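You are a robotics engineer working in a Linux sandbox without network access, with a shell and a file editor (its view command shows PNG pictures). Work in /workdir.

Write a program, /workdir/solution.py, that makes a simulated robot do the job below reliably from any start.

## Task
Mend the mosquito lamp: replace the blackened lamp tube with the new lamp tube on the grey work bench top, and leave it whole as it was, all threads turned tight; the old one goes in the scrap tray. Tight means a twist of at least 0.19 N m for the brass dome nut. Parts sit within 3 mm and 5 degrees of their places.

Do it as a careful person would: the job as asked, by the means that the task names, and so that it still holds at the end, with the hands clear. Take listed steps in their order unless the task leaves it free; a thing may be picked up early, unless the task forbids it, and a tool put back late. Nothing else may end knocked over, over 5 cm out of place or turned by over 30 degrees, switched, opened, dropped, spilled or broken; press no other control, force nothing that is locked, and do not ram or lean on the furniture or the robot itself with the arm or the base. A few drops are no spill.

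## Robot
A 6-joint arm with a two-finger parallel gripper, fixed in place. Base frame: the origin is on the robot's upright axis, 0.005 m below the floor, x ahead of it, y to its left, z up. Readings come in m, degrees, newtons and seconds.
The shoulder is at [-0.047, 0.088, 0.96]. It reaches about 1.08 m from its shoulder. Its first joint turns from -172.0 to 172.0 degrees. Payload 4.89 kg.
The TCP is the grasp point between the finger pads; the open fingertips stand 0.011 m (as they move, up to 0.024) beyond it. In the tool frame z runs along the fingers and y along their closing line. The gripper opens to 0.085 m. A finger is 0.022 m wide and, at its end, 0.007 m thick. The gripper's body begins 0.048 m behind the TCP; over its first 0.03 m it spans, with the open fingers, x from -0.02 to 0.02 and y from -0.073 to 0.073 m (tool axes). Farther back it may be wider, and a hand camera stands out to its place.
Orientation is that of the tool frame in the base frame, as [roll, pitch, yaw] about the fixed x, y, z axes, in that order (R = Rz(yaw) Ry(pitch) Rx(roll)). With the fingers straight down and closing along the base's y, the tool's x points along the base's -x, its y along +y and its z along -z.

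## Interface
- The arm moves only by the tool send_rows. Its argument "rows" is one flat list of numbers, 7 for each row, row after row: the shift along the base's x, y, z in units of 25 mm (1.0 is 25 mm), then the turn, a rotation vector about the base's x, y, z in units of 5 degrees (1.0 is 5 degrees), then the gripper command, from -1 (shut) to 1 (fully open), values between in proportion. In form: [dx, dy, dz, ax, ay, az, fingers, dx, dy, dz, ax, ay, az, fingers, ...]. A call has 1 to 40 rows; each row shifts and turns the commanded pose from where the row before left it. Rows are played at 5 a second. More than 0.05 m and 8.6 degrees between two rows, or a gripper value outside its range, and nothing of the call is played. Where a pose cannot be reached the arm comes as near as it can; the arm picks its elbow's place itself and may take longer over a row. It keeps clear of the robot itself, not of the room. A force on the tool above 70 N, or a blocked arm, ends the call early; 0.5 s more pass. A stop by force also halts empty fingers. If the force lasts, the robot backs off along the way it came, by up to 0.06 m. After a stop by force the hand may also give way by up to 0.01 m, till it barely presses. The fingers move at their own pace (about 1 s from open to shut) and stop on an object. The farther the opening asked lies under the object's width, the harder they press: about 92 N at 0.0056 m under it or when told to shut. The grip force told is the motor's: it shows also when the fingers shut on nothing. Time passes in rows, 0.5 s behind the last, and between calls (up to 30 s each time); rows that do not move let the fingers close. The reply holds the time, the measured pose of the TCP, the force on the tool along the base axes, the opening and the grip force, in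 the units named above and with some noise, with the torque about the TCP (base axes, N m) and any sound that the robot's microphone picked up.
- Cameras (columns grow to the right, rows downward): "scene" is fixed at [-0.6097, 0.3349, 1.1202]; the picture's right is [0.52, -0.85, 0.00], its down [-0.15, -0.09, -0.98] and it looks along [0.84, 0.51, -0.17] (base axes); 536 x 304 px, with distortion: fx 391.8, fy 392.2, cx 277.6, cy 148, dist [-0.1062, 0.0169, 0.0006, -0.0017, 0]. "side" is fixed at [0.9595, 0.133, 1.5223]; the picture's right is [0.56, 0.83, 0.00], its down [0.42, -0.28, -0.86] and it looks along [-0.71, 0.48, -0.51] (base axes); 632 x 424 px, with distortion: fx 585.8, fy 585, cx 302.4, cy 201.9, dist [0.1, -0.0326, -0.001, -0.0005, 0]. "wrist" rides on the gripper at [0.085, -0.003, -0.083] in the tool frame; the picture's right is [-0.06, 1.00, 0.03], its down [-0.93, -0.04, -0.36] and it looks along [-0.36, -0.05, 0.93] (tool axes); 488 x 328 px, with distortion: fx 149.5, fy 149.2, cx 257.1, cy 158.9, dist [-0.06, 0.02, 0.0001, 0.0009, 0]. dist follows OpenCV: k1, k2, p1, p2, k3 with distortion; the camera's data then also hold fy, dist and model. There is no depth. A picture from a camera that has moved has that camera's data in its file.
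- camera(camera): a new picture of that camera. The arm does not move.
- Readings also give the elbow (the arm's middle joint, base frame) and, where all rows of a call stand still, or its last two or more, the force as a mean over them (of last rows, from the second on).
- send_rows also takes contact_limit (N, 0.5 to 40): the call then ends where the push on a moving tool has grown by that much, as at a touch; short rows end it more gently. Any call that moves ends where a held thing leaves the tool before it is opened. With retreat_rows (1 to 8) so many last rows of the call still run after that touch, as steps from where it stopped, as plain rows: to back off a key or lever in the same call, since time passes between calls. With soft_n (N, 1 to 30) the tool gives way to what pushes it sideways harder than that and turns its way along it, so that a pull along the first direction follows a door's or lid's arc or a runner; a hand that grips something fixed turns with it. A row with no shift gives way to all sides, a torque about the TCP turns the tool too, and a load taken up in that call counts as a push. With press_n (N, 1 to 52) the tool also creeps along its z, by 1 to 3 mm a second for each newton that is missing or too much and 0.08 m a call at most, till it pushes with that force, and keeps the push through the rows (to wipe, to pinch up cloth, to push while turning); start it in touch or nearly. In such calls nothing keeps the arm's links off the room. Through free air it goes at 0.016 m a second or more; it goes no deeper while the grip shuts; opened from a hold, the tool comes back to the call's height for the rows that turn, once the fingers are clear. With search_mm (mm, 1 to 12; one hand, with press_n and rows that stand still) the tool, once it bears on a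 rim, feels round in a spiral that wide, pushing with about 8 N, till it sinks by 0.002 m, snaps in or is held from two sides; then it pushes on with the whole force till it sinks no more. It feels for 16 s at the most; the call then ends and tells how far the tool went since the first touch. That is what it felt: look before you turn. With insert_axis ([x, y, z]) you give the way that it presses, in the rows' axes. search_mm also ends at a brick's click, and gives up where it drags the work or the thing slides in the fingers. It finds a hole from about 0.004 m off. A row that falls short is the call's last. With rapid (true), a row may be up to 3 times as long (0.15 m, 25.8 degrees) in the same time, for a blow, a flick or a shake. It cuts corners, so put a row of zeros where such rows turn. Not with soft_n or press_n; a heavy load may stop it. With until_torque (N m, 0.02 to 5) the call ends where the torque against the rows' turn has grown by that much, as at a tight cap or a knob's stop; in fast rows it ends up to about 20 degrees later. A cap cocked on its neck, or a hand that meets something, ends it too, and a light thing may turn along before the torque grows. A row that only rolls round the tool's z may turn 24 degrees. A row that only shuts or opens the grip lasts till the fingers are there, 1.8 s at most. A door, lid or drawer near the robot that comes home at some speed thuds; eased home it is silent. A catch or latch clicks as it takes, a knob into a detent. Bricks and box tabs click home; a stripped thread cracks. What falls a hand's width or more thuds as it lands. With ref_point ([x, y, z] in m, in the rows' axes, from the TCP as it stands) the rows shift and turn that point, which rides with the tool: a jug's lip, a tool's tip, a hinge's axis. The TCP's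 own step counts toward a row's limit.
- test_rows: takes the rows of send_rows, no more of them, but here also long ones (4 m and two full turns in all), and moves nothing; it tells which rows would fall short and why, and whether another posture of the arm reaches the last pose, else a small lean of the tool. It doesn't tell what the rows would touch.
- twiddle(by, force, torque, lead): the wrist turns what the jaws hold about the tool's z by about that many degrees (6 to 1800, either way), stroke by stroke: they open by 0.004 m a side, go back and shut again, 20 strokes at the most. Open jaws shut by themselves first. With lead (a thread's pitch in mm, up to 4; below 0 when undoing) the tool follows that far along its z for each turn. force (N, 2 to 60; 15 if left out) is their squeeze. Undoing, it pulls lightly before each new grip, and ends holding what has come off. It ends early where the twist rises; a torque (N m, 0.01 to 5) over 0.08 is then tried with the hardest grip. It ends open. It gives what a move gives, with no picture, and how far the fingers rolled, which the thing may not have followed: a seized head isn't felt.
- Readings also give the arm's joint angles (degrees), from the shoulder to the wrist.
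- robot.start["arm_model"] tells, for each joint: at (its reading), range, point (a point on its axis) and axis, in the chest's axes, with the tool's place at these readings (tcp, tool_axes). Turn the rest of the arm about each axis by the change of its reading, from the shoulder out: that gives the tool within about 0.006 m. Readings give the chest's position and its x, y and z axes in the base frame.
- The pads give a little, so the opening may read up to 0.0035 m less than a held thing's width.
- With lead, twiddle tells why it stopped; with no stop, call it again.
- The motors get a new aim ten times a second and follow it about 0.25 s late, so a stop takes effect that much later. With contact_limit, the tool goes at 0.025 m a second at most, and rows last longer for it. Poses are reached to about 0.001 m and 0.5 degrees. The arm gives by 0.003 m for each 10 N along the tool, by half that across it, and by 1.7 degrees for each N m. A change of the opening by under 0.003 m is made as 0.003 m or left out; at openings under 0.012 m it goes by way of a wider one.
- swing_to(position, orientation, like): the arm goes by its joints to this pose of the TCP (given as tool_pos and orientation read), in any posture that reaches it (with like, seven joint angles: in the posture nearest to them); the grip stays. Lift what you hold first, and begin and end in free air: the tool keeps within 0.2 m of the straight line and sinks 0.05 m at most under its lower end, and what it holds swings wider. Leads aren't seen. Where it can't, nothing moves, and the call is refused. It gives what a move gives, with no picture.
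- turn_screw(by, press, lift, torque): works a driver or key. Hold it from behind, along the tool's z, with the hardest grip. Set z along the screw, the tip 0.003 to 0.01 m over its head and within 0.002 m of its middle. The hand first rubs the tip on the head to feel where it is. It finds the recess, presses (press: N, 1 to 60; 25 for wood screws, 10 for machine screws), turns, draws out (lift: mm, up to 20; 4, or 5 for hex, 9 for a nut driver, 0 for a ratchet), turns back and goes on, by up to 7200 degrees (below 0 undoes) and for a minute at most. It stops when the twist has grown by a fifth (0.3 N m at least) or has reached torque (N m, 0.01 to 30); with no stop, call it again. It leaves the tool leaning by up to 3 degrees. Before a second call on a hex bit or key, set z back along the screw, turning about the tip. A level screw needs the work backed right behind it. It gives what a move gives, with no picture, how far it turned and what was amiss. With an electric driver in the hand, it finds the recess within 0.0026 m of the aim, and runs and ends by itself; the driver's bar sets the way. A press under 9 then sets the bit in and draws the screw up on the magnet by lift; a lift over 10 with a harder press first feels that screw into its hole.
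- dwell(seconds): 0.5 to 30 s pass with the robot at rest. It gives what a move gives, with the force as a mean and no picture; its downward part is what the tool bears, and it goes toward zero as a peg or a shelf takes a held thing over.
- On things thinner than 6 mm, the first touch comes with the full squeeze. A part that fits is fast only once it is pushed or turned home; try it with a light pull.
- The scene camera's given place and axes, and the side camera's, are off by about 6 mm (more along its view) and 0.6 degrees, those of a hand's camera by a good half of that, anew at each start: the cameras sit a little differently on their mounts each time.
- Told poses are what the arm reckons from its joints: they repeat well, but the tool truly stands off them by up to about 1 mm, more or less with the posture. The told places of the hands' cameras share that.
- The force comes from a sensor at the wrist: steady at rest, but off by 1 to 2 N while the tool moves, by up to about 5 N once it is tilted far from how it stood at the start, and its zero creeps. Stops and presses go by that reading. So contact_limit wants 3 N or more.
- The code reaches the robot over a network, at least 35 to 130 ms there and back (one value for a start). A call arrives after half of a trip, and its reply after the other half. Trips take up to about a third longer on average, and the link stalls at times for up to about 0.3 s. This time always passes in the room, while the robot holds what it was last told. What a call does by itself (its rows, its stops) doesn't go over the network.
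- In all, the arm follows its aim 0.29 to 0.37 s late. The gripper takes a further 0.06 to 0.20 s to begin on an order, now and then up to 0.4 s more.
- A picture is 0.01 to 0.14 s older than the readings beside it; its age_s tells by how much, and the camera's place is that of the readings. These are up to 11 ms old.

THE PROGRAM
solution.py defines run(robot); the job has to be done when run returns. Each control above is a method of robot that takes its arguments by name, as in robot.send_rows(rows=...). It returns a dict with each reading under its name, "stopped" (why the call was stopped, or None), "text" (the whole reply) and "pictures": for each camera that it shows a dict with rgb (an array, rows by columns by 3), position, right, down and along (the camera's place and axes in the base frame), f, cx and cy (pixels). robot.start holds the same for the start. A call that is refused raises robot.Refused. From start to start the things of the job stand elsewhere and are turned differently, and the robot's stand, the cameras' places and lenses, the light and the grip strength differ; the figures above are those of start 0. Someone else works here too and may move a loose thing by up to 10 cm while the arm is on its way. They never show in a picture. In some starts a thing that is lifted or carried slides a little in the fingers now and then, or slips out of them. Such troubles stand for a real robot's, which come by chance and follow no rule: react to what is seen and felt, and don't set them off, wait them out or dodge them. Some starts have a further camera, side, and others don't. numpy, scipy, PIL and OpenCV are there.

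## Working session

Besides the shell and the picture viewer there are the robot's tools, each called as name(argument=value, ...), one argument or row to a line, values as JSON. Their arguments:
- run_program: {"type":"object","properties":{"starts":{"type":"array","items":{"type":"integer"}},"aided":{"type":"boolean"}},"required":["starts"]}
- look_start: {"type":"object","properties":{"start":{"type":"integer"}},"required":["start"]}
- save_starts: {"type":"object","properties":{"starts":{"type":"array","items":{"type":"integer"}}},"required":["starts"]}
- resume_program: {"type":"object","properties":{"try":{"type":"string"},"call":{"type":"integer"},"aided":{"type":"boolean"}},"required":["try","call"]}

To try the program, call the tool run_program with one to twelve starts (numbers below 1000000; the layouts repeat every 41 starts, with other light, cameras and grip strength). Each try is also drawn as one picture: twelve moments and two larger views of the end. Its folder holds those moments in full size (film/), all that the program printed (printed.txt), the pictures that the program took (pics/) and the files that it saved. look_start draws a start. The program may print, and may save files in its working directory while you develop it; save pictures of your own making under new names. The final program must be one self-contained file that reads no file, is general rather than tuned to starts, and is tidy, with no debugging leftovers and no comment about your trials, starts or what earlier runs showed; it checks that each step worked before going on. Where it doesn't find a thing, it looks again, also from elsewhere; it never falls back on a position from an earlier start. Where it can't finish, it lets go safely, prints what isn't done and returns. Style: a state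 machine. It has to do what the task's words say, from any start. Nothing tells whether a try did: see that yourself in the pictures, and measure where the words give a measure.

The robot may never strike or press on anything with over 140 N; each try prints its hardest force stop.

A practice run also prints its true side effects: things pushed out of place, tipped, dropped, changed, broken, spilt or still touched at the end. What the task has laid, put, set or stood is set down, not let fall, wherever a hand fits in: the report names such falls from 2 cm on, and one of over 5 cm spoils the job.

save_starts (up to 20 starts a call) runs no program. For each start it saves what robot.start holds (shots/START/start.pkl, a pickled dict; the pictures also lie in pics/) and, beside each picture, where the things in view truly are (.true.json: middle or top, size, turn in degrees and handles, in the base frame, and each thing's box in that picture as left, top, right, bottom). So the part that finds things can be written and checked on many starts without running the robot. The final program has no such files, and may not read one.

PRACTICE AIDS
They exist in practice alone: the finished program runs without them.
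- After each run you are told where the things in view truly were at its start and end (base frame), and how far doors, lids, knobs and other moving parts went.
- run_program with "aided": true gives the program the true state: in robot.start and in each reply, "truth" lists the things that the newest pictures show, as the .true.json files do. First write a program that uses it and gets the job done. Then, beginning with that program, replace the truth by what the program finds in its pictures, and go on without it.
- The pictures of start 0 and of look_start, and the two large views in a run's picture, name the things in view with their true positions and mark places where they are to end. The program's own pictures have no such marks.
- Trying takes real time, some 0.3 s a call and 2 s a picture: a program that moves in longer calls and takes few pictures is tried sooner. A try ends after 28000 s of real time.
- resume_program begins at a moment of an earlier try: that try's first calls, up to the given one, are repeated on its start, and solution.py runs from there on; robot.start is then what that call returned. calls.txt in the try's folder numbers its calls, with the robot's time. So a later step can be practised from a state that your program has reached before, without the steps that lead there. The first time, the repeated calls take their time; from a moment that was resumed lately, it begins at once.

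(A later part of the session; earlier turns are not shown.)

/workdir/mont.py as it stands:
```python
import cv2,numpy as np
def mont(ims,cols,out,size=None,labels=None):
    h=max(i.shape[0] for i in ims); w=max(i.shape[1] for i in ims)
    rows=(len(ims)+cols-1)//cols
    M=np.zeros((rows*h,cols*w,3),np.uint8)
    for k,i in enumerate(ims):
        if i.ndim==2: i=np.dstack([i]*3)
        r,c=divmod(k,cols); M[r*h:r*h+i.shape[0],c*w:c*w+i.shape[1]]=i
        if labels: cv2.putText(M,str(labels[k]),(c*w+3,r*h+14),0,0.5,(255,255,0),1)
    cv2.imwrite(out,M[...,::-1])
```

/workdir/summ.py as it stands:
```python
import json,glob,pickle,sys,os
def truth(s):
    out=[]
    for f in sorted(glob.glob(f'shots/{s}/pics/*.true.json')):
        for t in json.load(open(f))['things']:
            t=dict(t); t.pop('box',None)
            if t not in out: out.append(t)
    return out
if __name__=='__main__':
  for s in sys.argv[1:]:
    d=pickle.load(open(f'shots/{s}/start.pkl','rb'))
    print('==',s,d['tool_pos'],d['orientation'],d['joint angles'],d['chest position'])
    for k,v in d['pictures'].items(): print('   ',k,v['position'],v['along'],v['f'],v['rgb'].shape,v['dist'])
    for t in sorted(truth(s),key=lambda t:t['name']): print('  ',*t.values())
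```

View /workdir/v/a.png

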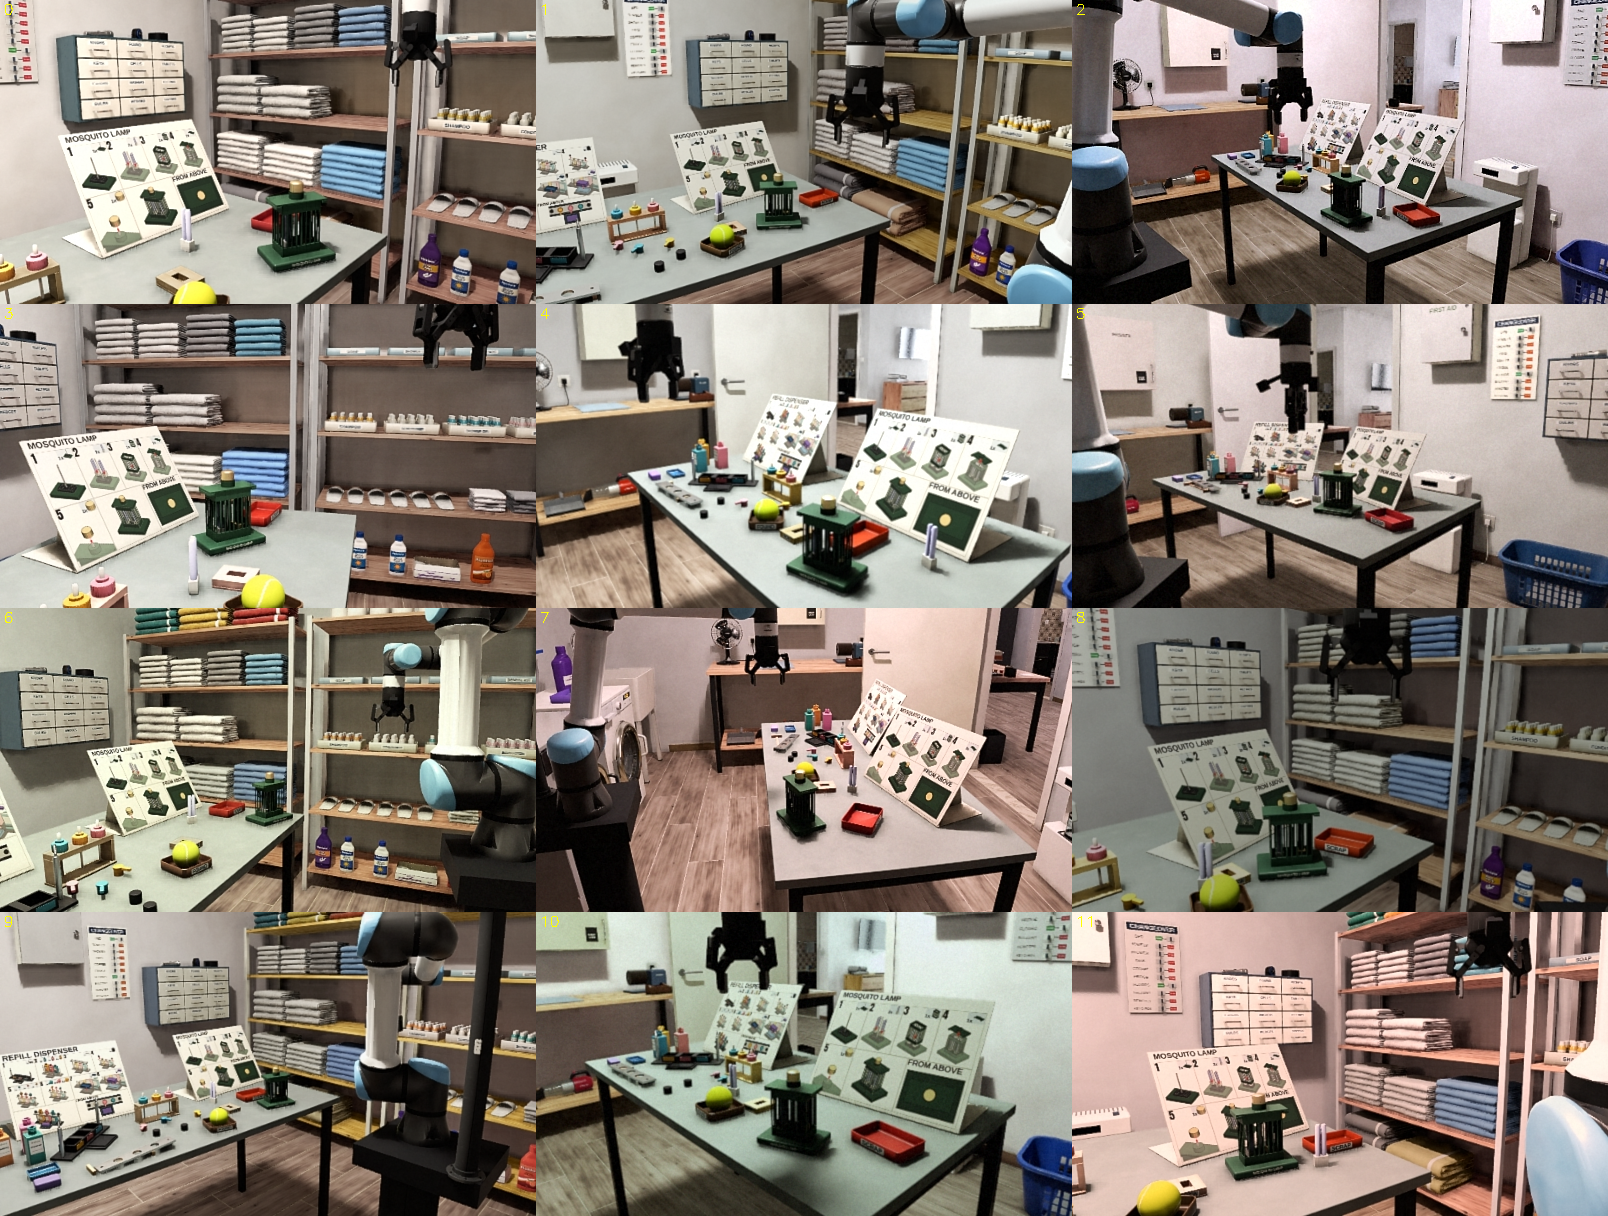

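View /workdir/v/b.png

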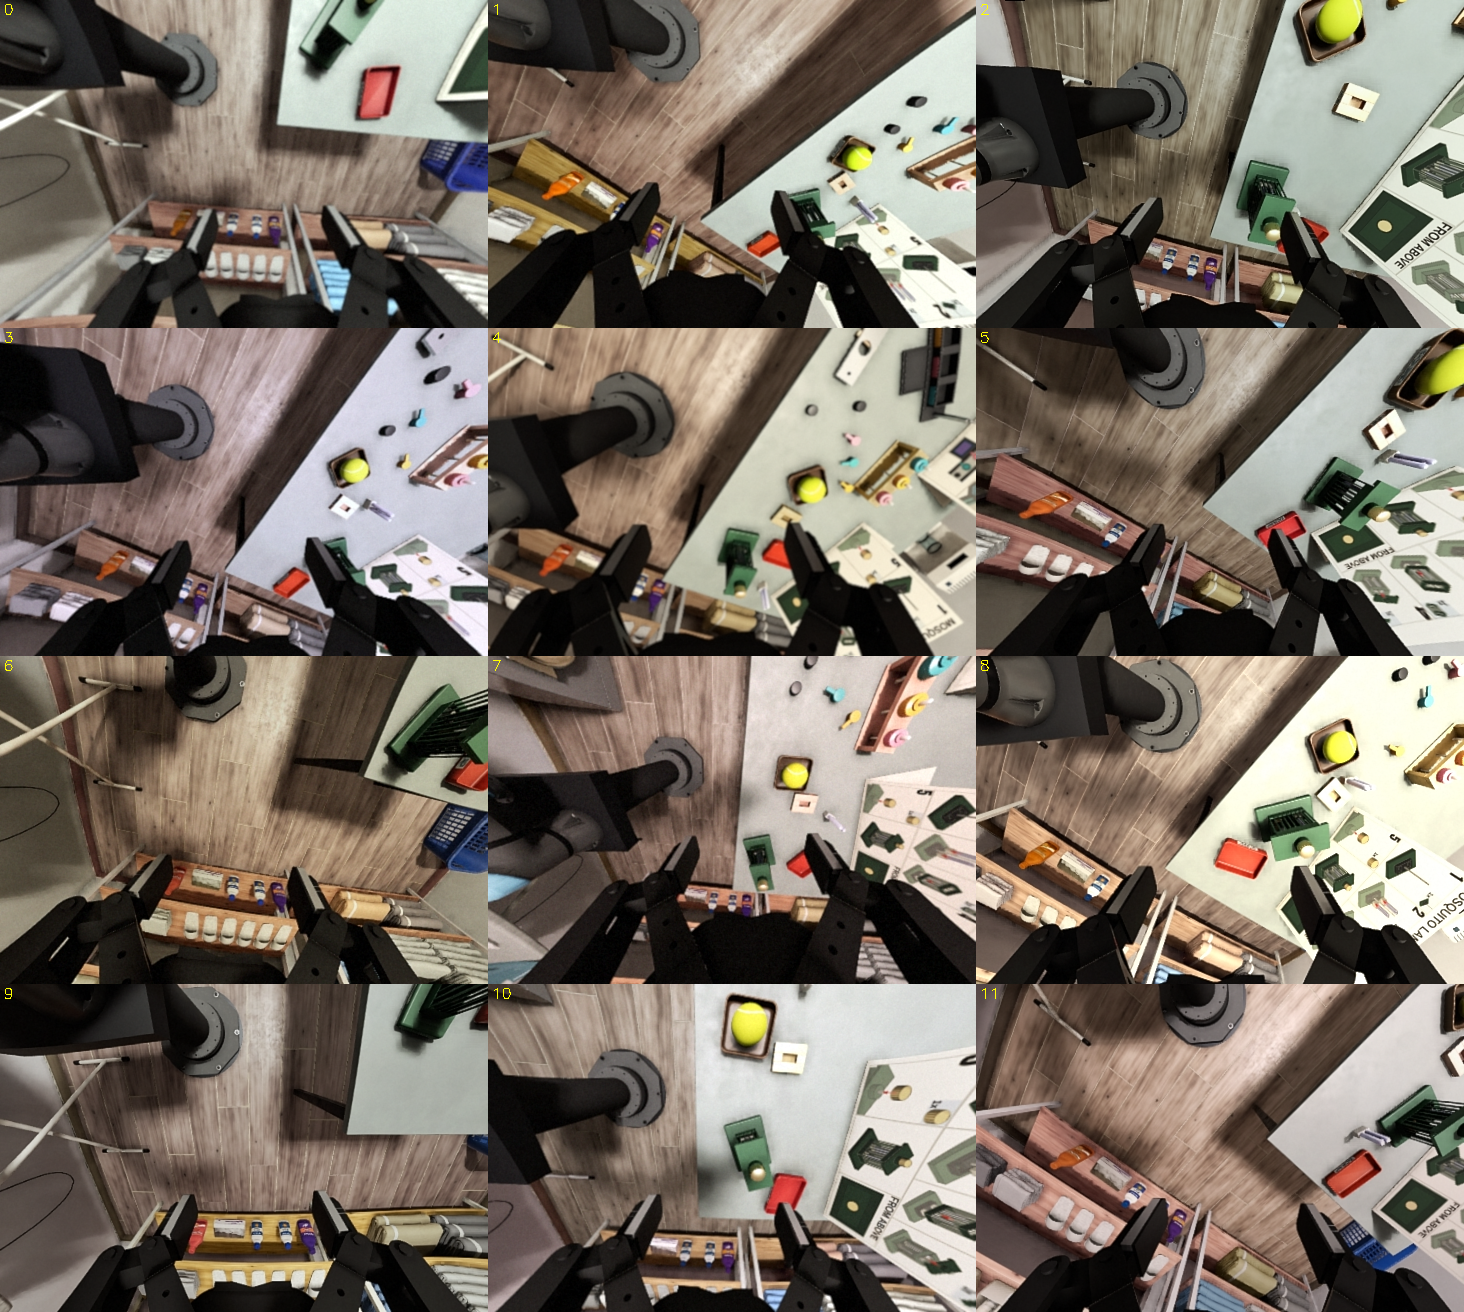

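View /workdir/v/c.png

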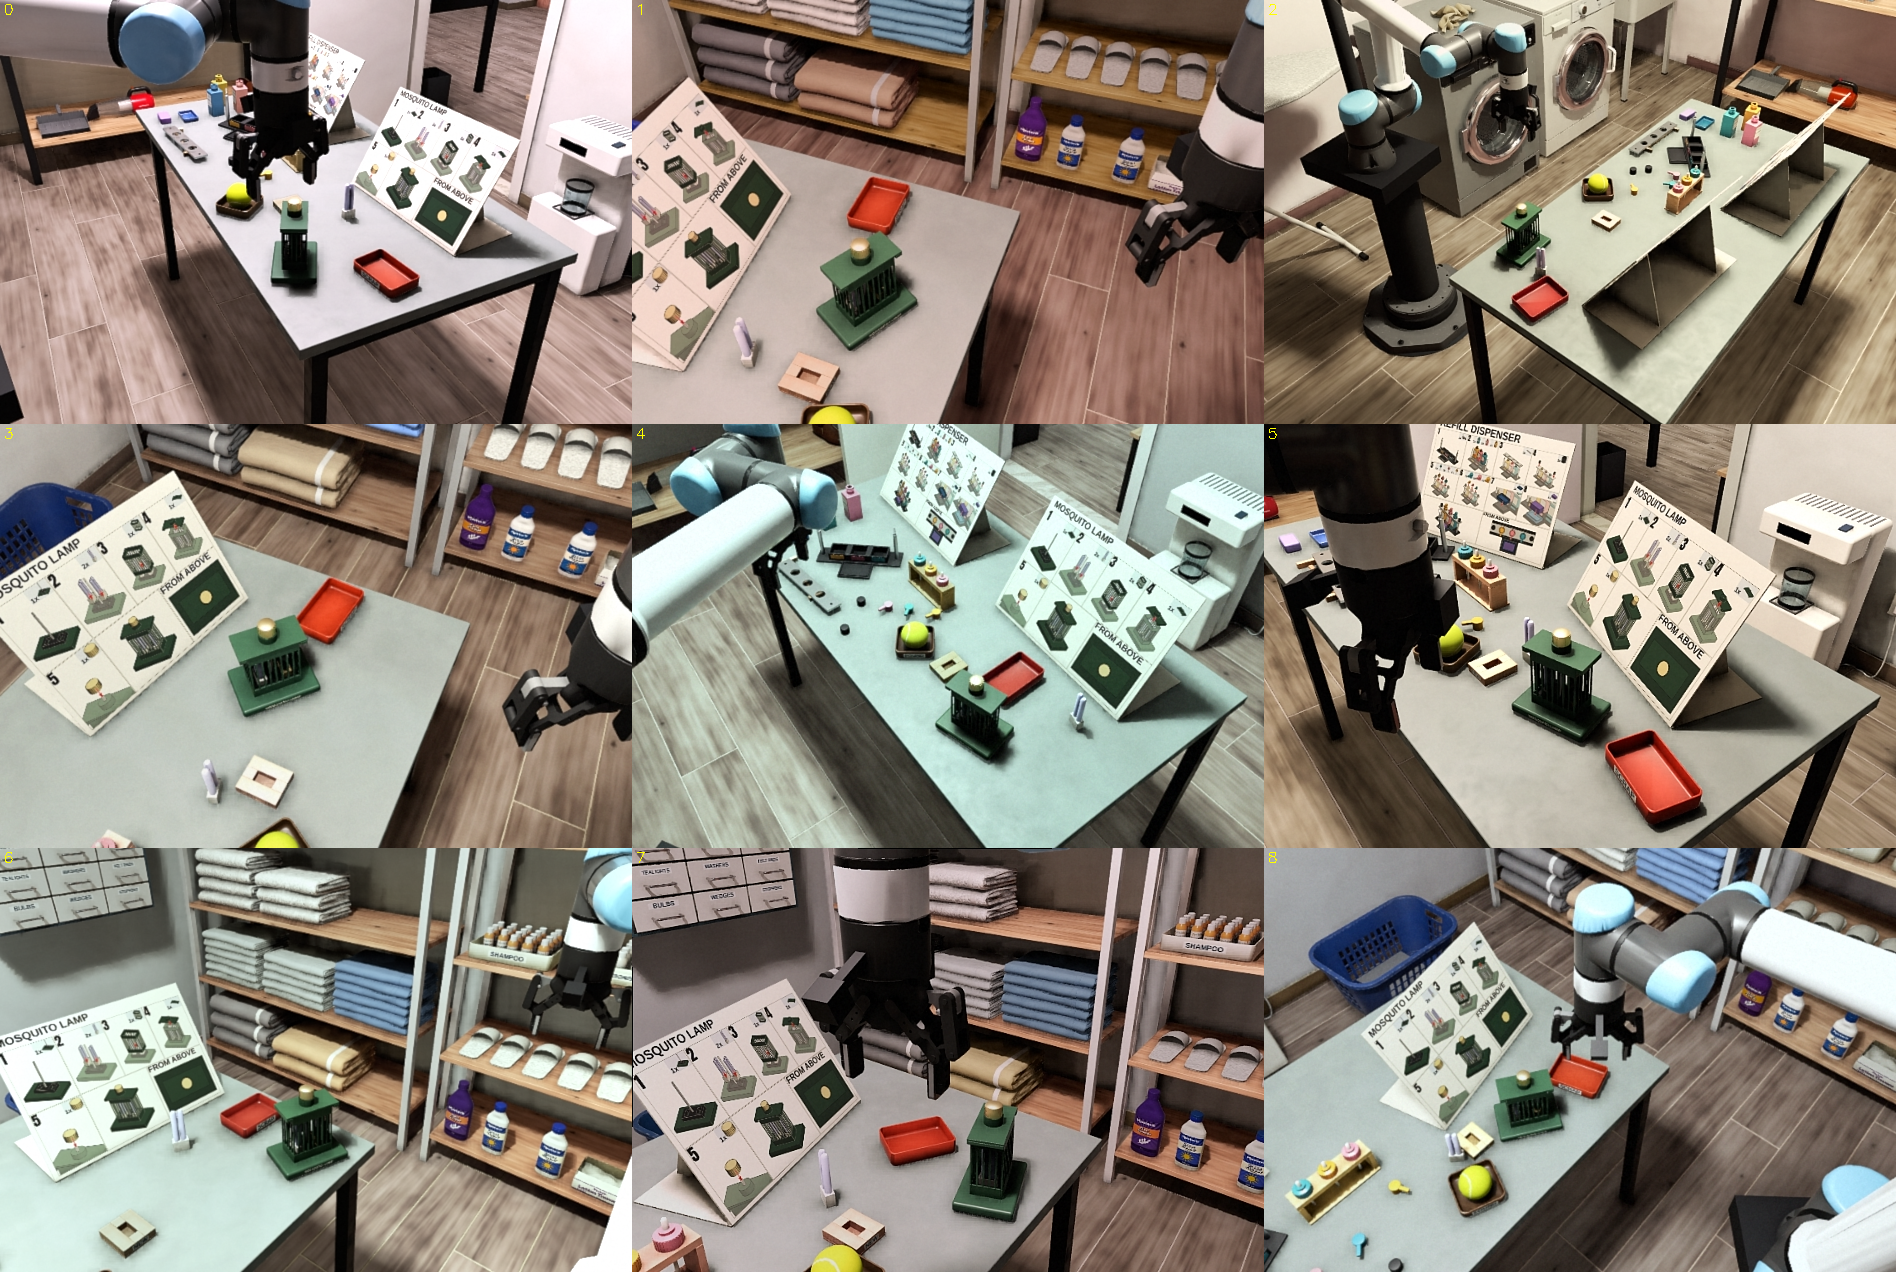

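```bash
cd /workdir; cat > s2.py <<'E'
from summ import *
import numpy as np
for s in range(20):
    d=pickle.load(open(f'shots/{s}/start.pkl','rb'))
    T=truth(s)
    b=[t for t in T if t['name']=='mosquito lamp base'][0]
    c=np.array(b['centre'][:2]); a=np.radians(b['yaw']); R=np.array([[np.cos(a),np.sin(a)],[-np.sin(a),np.cos(a)]])
    o=f"{s} {list(d['pictures'])} lamp {c} r={np.hypot(*c):.2f} az={np.degrees(np.arctan2(c[1],c[0])):.0f} yaw {b['yaw']} {b['size']} z{b['foot_top_z'][0]} f{d['pictures']['wrist']['f']}"
    for t in T:
        if 'tube' in t['name'] or (t['name']=='scrap tray' and 'top' in t):
            p=np.array(t.get('centre',t.get('top')))[:2]; q=R@(p-c)
            if np.hypot(*q)>0.05 or 'black' in t['name']: o+=f" | {t['name'][:5]} {q.round(3)} r={np.hypot(*p):.2f} {t['yaw']-b['yaw']:.0f} {t.get('tilt','')}"
    print(o)
E
python3 s2.py
```

```text
0 ['scene', 'wrist', 'side'] lamp [0.078 0.703] r=0.71 az=84 yaw -35.0 [0.141, 0.098, 0.159] z0.745 f149.5 | lamp  [-0.204  0.128] r=0.93 210 0 | black [ 0.022 -0.   ] r=0.70 0 0 | scrap [0.04  0.194] r=0.87 35 
1 ['scene', 'wrist', 'side'] lamp [0.534 0.682] r=0.87 az=52 yaw -69.0 [0.139, 0.096, 0.157] z0.743 f166.2 | lamp  [-0.187  0.043] r=1.01 140 0 | black [ 0.022 -0.   ] r=0.85 0 0 | scrap [0.156 0.175] r=0.96 31 
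2 ['scene', 'wrist', 'side'] lamp [0.129 0.628] r=0.64 az=78 yaw -8.0 [0.139, 0.097, 0.158] z0.741 f166.3 | lamp  [0.045 0.101] r=0.75 -161 0 | black [0.022 0.   ] r=0.64 0 0 | scrap [0.129 0.167] r=0.82 -13 
3 ['scene', 'wrist', 'side'] lamp [0.476 0.749] r=0.89 az=58 yaw -74.0 [0.143, 0.099, 0.162] z0.738 f160.5 | lamp  [-0.153 -0.161] r=0.90 152 0 | black [ 0.023 -0.   ] r=0.87 0 0 | scrap [0.157 0.111] r=0.89 37 
4 ['scene', 'wrist', 'side'] lamp [0.284 0.589] r=0.65 az=64 yaw -16.0 [0.142, 0.099, 0.161] z0.734 f188.3 | lamp  [0.165 0.148] r=0.84 -121 0 | black [ 0.023 -0.001] r=0.66 0 0 | scrap [-0.011  0.159] r=0.81 -101 
5 ['scene', 'wrist', 'side'] lamp [0.415 0.675] r=0.79 az=58 yaw -19.0 [0.141, 0.098, 0.16] z0.739 f152.2 | lamp  [-0.125  0.08 ] r=0.85 -111 0 | black [ 0.022 -0.001] r=0.80 0 0 | scrap [ 0.193 -0.051] r=0.81 -32 
6 ['scene', 'wrist', 'side'] lamp [0.315 0.668] r=0.74 az=65 yaw -28.0 [0.142, 0.098, 0.16] z0.743 f160.9 | lamp  [-0.217  0.152] r=0.92 -96 0 | black [ 0.023 -0.   ] r=0.74 0 0 | scrap [-0.049  0.171] r=0.91 18 
7 ['scene', 'wrist', 'side'] lamp [0.205 0.613] r=0.65 az=72 yaw 12.0 [0.141, 0.098, 0.16] z0.746 f150.6 | lamp  [-0.098  0.248] r=0.84 -46 0 | black [ 0.022 -0.001] r=0.66 0 0 | scrap [0.087 0.16 ] r=0.83 127 
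8 ['scene', 'wrist', 'side'] lamp [0.368 0.547] r=0.66 az=56 yaw -74.0 [0.141, 0.098, 0.16] z0.736 f188.2 | lamp  [-0.167 -0.059] r=0.74 -100 0 | black [ 0.022 -0.   ] r=0.65 0 0 | scrap [0.139 0.082] r=0.65 -39 
9 ['scene', 'wrist', 'side'] lamp [0.107 0.641] r=0.65 az=81 yaw -16.0 [0.135, 0.094, 0.153] z0.737 f174.3 | lamp  [-0.218  0.15 ] r=0.85 -146 0 | black [0.022 0.   ] r=0.65 0 0 | scrap [-0.041  0.128] r=0.78 7 
10 ['scene', 'wrist', 'side'] lamp [0.03  0.697] r=0.70 az=88 yaw 22.0 [0.133, 0.092, 0.151] z0.734 f171.3 | lamp  [-0.285  0.181] r=0.82 84 0 | black [ 0.022 -0.   ] r=0.71 0 0 | scrap [0.183 0.062] r=0.84 -27 
11 ['scene', 'wrist', 'side'] lamp [0.507 0.658] r=0.83 az=52 yaw -45.0 [0.142, 0.099, 0.161] z0.738 f175.8 | lamp  [ 0.121 -0.057] r=0.77 78 0 | black [ 0.023 -0.001] r=0.83 0 0 | scrap [0.202 0.039] r=0.87 3 
12 ['scene', 'wrist', 'side'] lamp [0.28  0.606] r=0.67 az=65 yaw -11.0 [0.138, 0.096, 0.156] z0.741 f178.7 | lamp  [-0.128 -0.025] r=0.62 -28 0 | black [0.022 0.   ] r=0.67 0 0 | scrap [0.035 0.167] r=0.84 16 
13 ['scene', 'wrist', 'side'] lamp [0.45  0.499] r=0.67 az=48 yaw -50.0 [0.144, 0.1, 0.163] z0.732 f151.0 | lamp  [-0.158 -0.02 ] r=0.69 15 0 | black [ 0.023 -0.   ] r=0.67 0 0 | scrap [-0.142  0.123] r=0.82 172 
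14 ['scene', 'wrist', 'side'] lamp [0.219 0.775] r=0.81 az=74 yaw -7.0 [0.144, 0.1, 0.163] z0.739 f182.7 | lamp  [-0.138  0.025] r=0.82 65 0 | black [ 0.022 -0.   ] r=0.81 0 0 | scrap [ 0.023 -0.144] r=0.67 121 
15 ['scene', 'wrist', 'side'] lamp [0.014 0.886] r=0.89 az=89 yaw 2.0 [0.137, 0.095, 0.155] z0.746 f140.9 | lamp  [-0.022 -0.106] r=0.78 134 0 | black [0.022 0.   ] r=0.89 0 0 | scrap [ 0.166 -0.009] r=0.90 13 
16 ['scene', 'wrist', 'side'] lamp [0.111 0.664] r=0.67 az=81 yaw -51.0 [0.142, 0.098, 0.16] z0.744 f155.4 | lamp  [-0.274 -0.007] r=0.88 74 0 | black [0.022 0.   ] r=0.66 0 0 | scrap [0.112 0.202] r=0.78 50 
17 ['scene', 'wrist', 'side'] lamp [0.534 0.579] r=0.79 az=47 yaw -38.0 [0.14, 0.097, 0.158] z0.748 f160.0 | lamp  [-0.133  0.132] r=0.92 79 0 | black [ 0.022 -0.001] r=0.79 0 0 | scrap [0.066 0.144] r=0.94 -90 
18 ['scene', 'wrist', 'side'] lamp [0.249 0.644] r=0.69 az=69 yaw -18.0 [0.136, 0.095, 0.154] z0.742 f161.7 | lamp  [0.144 0.067] r=0.78 -90 0 | black [ 0.021 -0.   ] r=0.69 0 0 | scrap [0.15  0.204] r=0.91 8 
19 ['scene', 'wrist', 'side'] lamp [0.321 0.548] r=0.64 az=60 yaw -23.0 [0.142, 0.098, 0.16] z0.744 f212.7 | lamp  [0.108 0.025] r=0.68 -126 0 | black [ 0.023 -0.   ] r=0.64 0 0 | scrap [0.17  0.154] r=0.82 -5 
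```

```bash
cd /workdir; cat > lib0.py <<'E'
import numpy as np, pickle, cv2
from scipy.spatial.transform import Rotation as Rot
def down(yaw,tilt=0.0):
    return (Rot.from_euler('z',yaw,degrees=True)*Rot.from_euler('x',180,degrees=True)*Rot.from_euler('y',tilt,degrees=True))
class Arm:
    def __init__(s,robot):
        s.r=robot; s.last=robot.start; s.g=s.gap2g(robot.start['finger_gap']) if robot.start['grasp_force']<5 else s.gap2g(robot.start['finger_gap']-0.002); s.n=0; s.log=[]
    def gap2g(s,gap): return float(np.clip(gap/0.085*2-1,-1,1))
    @property
    def p(s): return np.array(s.last['tool_pos'])
    @property
    def R(s): return Rot.from_euler('xyz',s.last['orientation'],degrees=True)
    def say(s,tag):
        l=s.last
        print(tag,'t',l['t'],l['tool_pos'],l['orientation'],'F',l['contact_force'],'T',l['torque'],'gap',l['finger_gap'],l['grasp_force'],'j6',l['joint angles'][-1],'stop',l['stopped'],list(l.get('pictures',{})),{k:v for k,v in l.items() if k not in ('t','tool_pos','orientation','contact_force','torque','finger_gap','grasp_force','joint angles','stopped','pictures','text','elbow','chest position','chest axes','truth','arm_model')})
    def move(s,p=None,R=None,gap=None,step=0.04,turn=8,tag='move',hold=0,**kw):
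        p=s.p if p is None else np.array(p,float); R=s.R if R is None else R
        if gap is not None: s.g=s.gap2g(gap)
        d=p-s.p; w=np.degrees((R*s.R.inv()).as_rotvec())
        n=int(max(1,np.ceil(np.linalg.norm(d)/step),np.ceil(np.linalg.norm(w)/turn)))
        row=list(d/n/0.025)+list(w/n/5)+[s.g]
        while n>0:
            k=min(n,40-hold); n-=k
            s.last=s.r.send_rows(rows=[float(x) for x in row*k+([0]*6+[s.g])*hold],**kw)
            if s.last['stopped']: break
        s.say(tag); return s.last
    def grip(s,gap,n=2,**kw):
        s.g=s.gap2g(gap); s.last=s.r.send_rows(rows=([0]*6+[s.g])*n,**kw); s.say('grip %.4f'%gap); return s.last
    def pic(s,cam='wrist'):
        r=s.r.camera(camera=cam); s.log.append(r); return r
    def save(s): pickle.dump(s.log,open('log.pkl','wb'))
def thing(tr,name): return [t for t in tr if t['name']==name]
def u(a): return np.array([np.cos(np.radians(a)),np.sin(np.radians(a)),0])
Z=np.array([0,0,1.0])
E
cat > e1.py <<'E'
def run(robot):
    A=Arm(robot); tr=robot.start['truth']
    print(tr)
    b=thing(tr,'mosquito lamp base')[0]; c=np.array(b['centre']); c[2]=b['foot_top_z'][0]; yaw=b['yaw']
    A.move(c+Z*0.35,down(yaw+270)); print(A.last['text']); A.pic()
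    A.move(c+Z*0.20,down(yaw+270)); A.pic()
    A.move(c+Z*0.20+u(yaw+90)*0.07,down(yaw+270)); A.pic()
    A.move(c+Z*0.20-u(yaw+90)*0.09,down(yaw+270)); A.pic()
    A.move(c+Z*0.12-u(yaw+90)*0.07,down(yaw+270,-40)); A.pic(); A.pic('side')
    A.move(c+Z*0.07-u(yaw+90)*0.07,down(yaw+270,-30)); A.pic();A.pic('scene')
    A.move(c+Z*0.25-u(yaw+90)*0.09,down(yaw+270)); 
    A.move(c+Z*0.25+np.array([0.03,0.18,0]),down(270,-35)); A.pic()
    A.move(c+Z*0.2+np.array([0.03,0.24,0]),down(270,-35)); A.pic(); A.pic('side')
    A.move(c+Z*0.3+np.array([0.03,0.1,0]),down(270,0)); 
    A.move(c+Z*0.2,down(yaw+270)); 
    A.move(c+Z*0.163,down(yaw+270),gap=0.045); A.pic()
    A.last=robot.twiddle(by=-1080,force=20,lead=-2); A.say('tw'); print(A.last['text']); r=A.pic(); print(thing(r['truth'],'brass dome nut'))
    A.save()
E
cat lib0.py e1.py > solution.py
```

```text
(no output)
```

run_program(
  starts=[0],
  aided=true,
)

```text
start 0: the program ran to its end; ended at 87 s after 26 calls; force stops 0; side effects: the hand isn't clear of mz cage; picture: runs/002_start0/film.png
truly, at the start (base frame, m): mosquito lamp base middle [0.078, 0.703, 0.825], turned -35.0 degrees; lamp tube middle [-0.016, 0.925, 0.793], turned 175.0 degrees; lamp tube middle [0.059, 0.716, 0.812], turned -35.0 degrees; lamp cage middle [0.078, 0.703, 0.819], turned -35.0 degrees; lamp roof middle [0.078, 0.703, 0.88], turned -35.0 degrees; brass dome nut middle [0.078, 0.703, 0.903], turned 88.0 degrees; blackened lamp tube middle [0.096, 0.69, 0.812], turned -35.0 degrees; scrap tray top [0.222, 0.839, 0.749], turned 0.0 degrees
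truly, at the end (base frame, m): mosquito lamp base middle [0.078, 0.703, 0.825], turned -128.0 degrees; lamp tube middle [-0.016, 0.925, 0.793], turned 175.0 degrees; lamp tube middle [0.092, 0.721, 0.812], turned -130.0 degrees; lamp cage middle [0.078, 0.703, 0.819], turned -126.0 degrees; lamp roof middle [0.078, 0.703, 0.88], turned -123.0 degrees; brass dome nut middle [0.078, 0.703, 0.903], turned -5.0 degrees; blackened lamp tube middle [0.064, 0.686, 0.812], turned -129.0 degrees; scrap tray top [0.222, 0.839, 0.749], turned 0.0 degrees; scrap tray middle [0.222, 0.839, 0.758], turned 0.0 degrees; tennis ball middle [-0.208, 0.721, 0.782], turned -59.0 degrees; brown lost property dish middle [-0.208, 0.721, 0.758], turned -59.0 degrees; lamp leaflet middle [0.054, 1.12, 0.872], turned -3.0 degrees; yellow pump head middle [-0.307, 0.856, 0.756], turned -4.0 degrees
8, -0.02] gap 0.0852 0.0 j6 26.1 stop None [] {"joints allow a turn about the tool's z of": [150.0, -200.0]}
move t 10.6 [0.0386, 0.6457, 0.8652] [-179.9, 40.0, -124.9] F [4.4, -0.2, -0.2] T [0.04, 0.41, 0.36] gap 0.0852 0.0 j6 25.9 stop None [] {"joints allow a turn about the tool's z of": [150.0, -200.0]}
move t 11.8 [0.038, 0.6455, 0.8148] [179.8, 30.2, -125.1] F [3.3, 0.0, -0.4] T [0.03, 0.37, 0.22] gap 0.0852 0.0 j6 27.0 stop None [] {"joints allow a turn about the tool's z of": [140.0, -200.0]}
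move t 13.8 [0.0257, 0.6291, 0.9954] [-179.9, -0.2, -124.9] F [0.0, 0.0, -0.1] T [0.01, -0.01, -0.01] gap 0.0852 0.0 j6 25.7 stop None [] {"joints allow a turn about the tool's z of": [150.0, -200.0]}
move t 15.9 [0.1084, 0.8836, 0.9947] [-179.8, 34.8, -89.9] F [2.8, -0.3, 0.5] T [0.02, 0.29, 0.24] gap 0.0852 0.1 j6 -11.7 stop None [] {"joints allow a turn about the tool's z of": [180.0, -160.0]}
move t 17.1 [0.108, 0.9426, 0.9447] [179.8, 35.2, -90.2] F [3.0, -0.5, 0.5] T [0.02, 0.34, 0.24] gap 0.0852 0.0 j6 -10.6 stop None [] {"joints allow a turn about the tool's z of": [180.0, -160.0]}
move t 18.9 [0.1085, 0.8031, 1.0451] [-179.9, 0.3, -90.1] F [0.0, -0.1, 0.1] T [0.02, 0.0, -0.03] gap 0.0852 0.1 j6 -13.0 stop None [] {"joints allow a turn about the tool's z of": [180.0, -160.0]}
move t 20.7 [0.0774, 0.7036, 0.9452] [179.7, -0.1, -124.9] F [-0.4, 0.5, 0.1] T [-0.07, -0.04, -0.01] gap 0.0852 0.1 j6 22.4 stop None [] {"joints allow a turn about the tool's z of": [150.0, -190.0]}
move t 22.3 [0.0782, 0.7028, 0.9079] [-179.9, -0.3, -124.9] F [-0.4, 0.1, 0.3] T [-0.01, -0.08, 0.01] gap 0.0453 0.1 j6 22.4 stop None [] {"joints allow a turn about the tool's z of": [150.0, -190.0]}
tw t 87.2 [0.0786, 0.7024, 0.9115] [179.9, -0.5, -56.2] F [-0.1, -0.2, -0.2] T [0.02, -0.02, -0.02] gap 0.0456 0.1 j6 -46.2 stop None [] {'mean force': [-0.13, 0.04, -0.06], 'fingers rolled': -228.0, 'strokes': 7}
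t: 87.2
tool_pos: [0.0786, 0.7024, 0.9115]
orientation: [179.9, -0.5, -56.2]
contact_force: [-0.1, -0.2, -0.2]
mean force: [-0.13, 0.04, -0.06]
torque: [0.02, -0.02, -0.02]
finger_gap: 0.0456
grasp_force: 0.1
joint angles: [77.6, 33.4, 0.0, 80.7, 113.8, 90.3, -46.2]
elbow: [0.1028, 0.2299, 1.3151]
chest position: [-0.0, 0.0001, 0.9598]
chest axes: [[1.0, 0.0, 0.0], [0.0, 1.0, 0.0], [0.0, 0.0, 1.0]]
fingers rolled: -228.0
strokes: 7
[{'name': 'brass dome nut', 'centre': [0.078, 0.703, 0.903], 'size': [0.027, 0.027, 0.021], 'yaw': -5.0, 'tilt': 0, 'foot_top_z': [0.893, 0.913]}]
```

View /workdir/runs/002_start0/film.png

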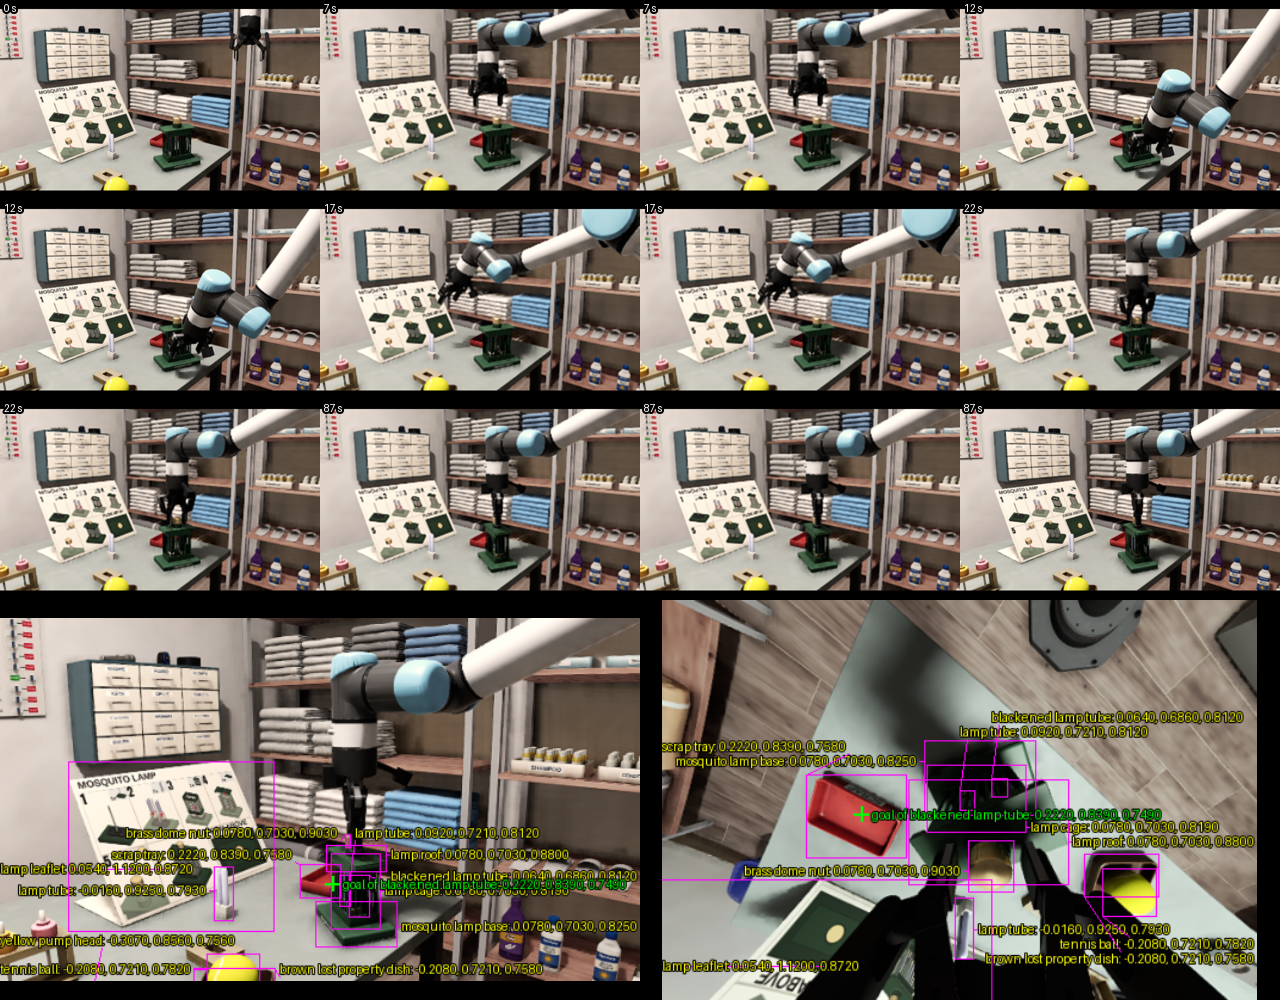

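```bash
cd /workdir; ls runs/002_start0 runs/002_start0/*/; cat runs/002_start0/calls.txt; python3 -c "
import pickle,cv2
from mont import *
L=pickle.load(open('runs/002_start0/log.pkl','rb'))
ims=[cv2.resize(l['pictures']['wrist']['rgb'],None,fx=1.5,fy=1.5,interpolation=cv2.INTER_CUBIC) for l in L if 'wrist' in l['pictures']]
mont(ims[1:7],2,'v/a.png'); mont(ims[7:],2,'v/b.png')
"
```

```text
runs/002_start0:
calls.txt
film
film.png
log.pkl
pics
printed.txt
solution.py

runs/002_start0/film/:
00_0s.png
01_7s.png
02_7s.png
03_12s.png
04_12s.png
05_17s.png
06_17s.png
07_22s.png
08_22s.png
09_87s.png
10_87s.png
11_87s.png

runs/002_start0/pics/:
000_scene.json
000_scene.png
000_side.json
000_side.png
000_wrist.json
000_wrist.png
002_wrist.json
002_wrist.png
004_wrist.json
004_wrist.png
007_wrist.json
007_wrist.png
009_wrist.json
009_wrist.png
011_wrist.json
011_wrist.png
012_side.json
012_side.png
014_wrist.json
014_wrist.png
015_scene.json
015_scene.png
018_wrist.json
018_wrist.png
021_wrist.json
021_wrist.png
022_side.json
022_side.png
027_wrist.json
027_wrist.png
030_wrist.json
030_wrist.png
1 3.2 s send_rows
2 3.2 s camera
3 4.9 s send_rows
4 4.9 s camera
5 6.9 s send_rows
6 7.0 s camera
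7 8.7 s send_rows
8 8.7 s camera
9 10.6 s send_rows
10 10.7 s camera
11 10.7 s camera
12 11.8 s send_rows
13 11.9 s camera
14 11.9 s camera
15 13.8 s send_rows
16 15.9 s send_rows
17 15.9 s camera
18 17.1 s send_rows
19 17.1 s camera
20 17.1 s camera
21 18.9 s send_rows
22 20.7 s send_rows
23 22.3 s send_rows
24 22.3 s camera
25 87.2 s twiddle
26 87.2 s camera
```

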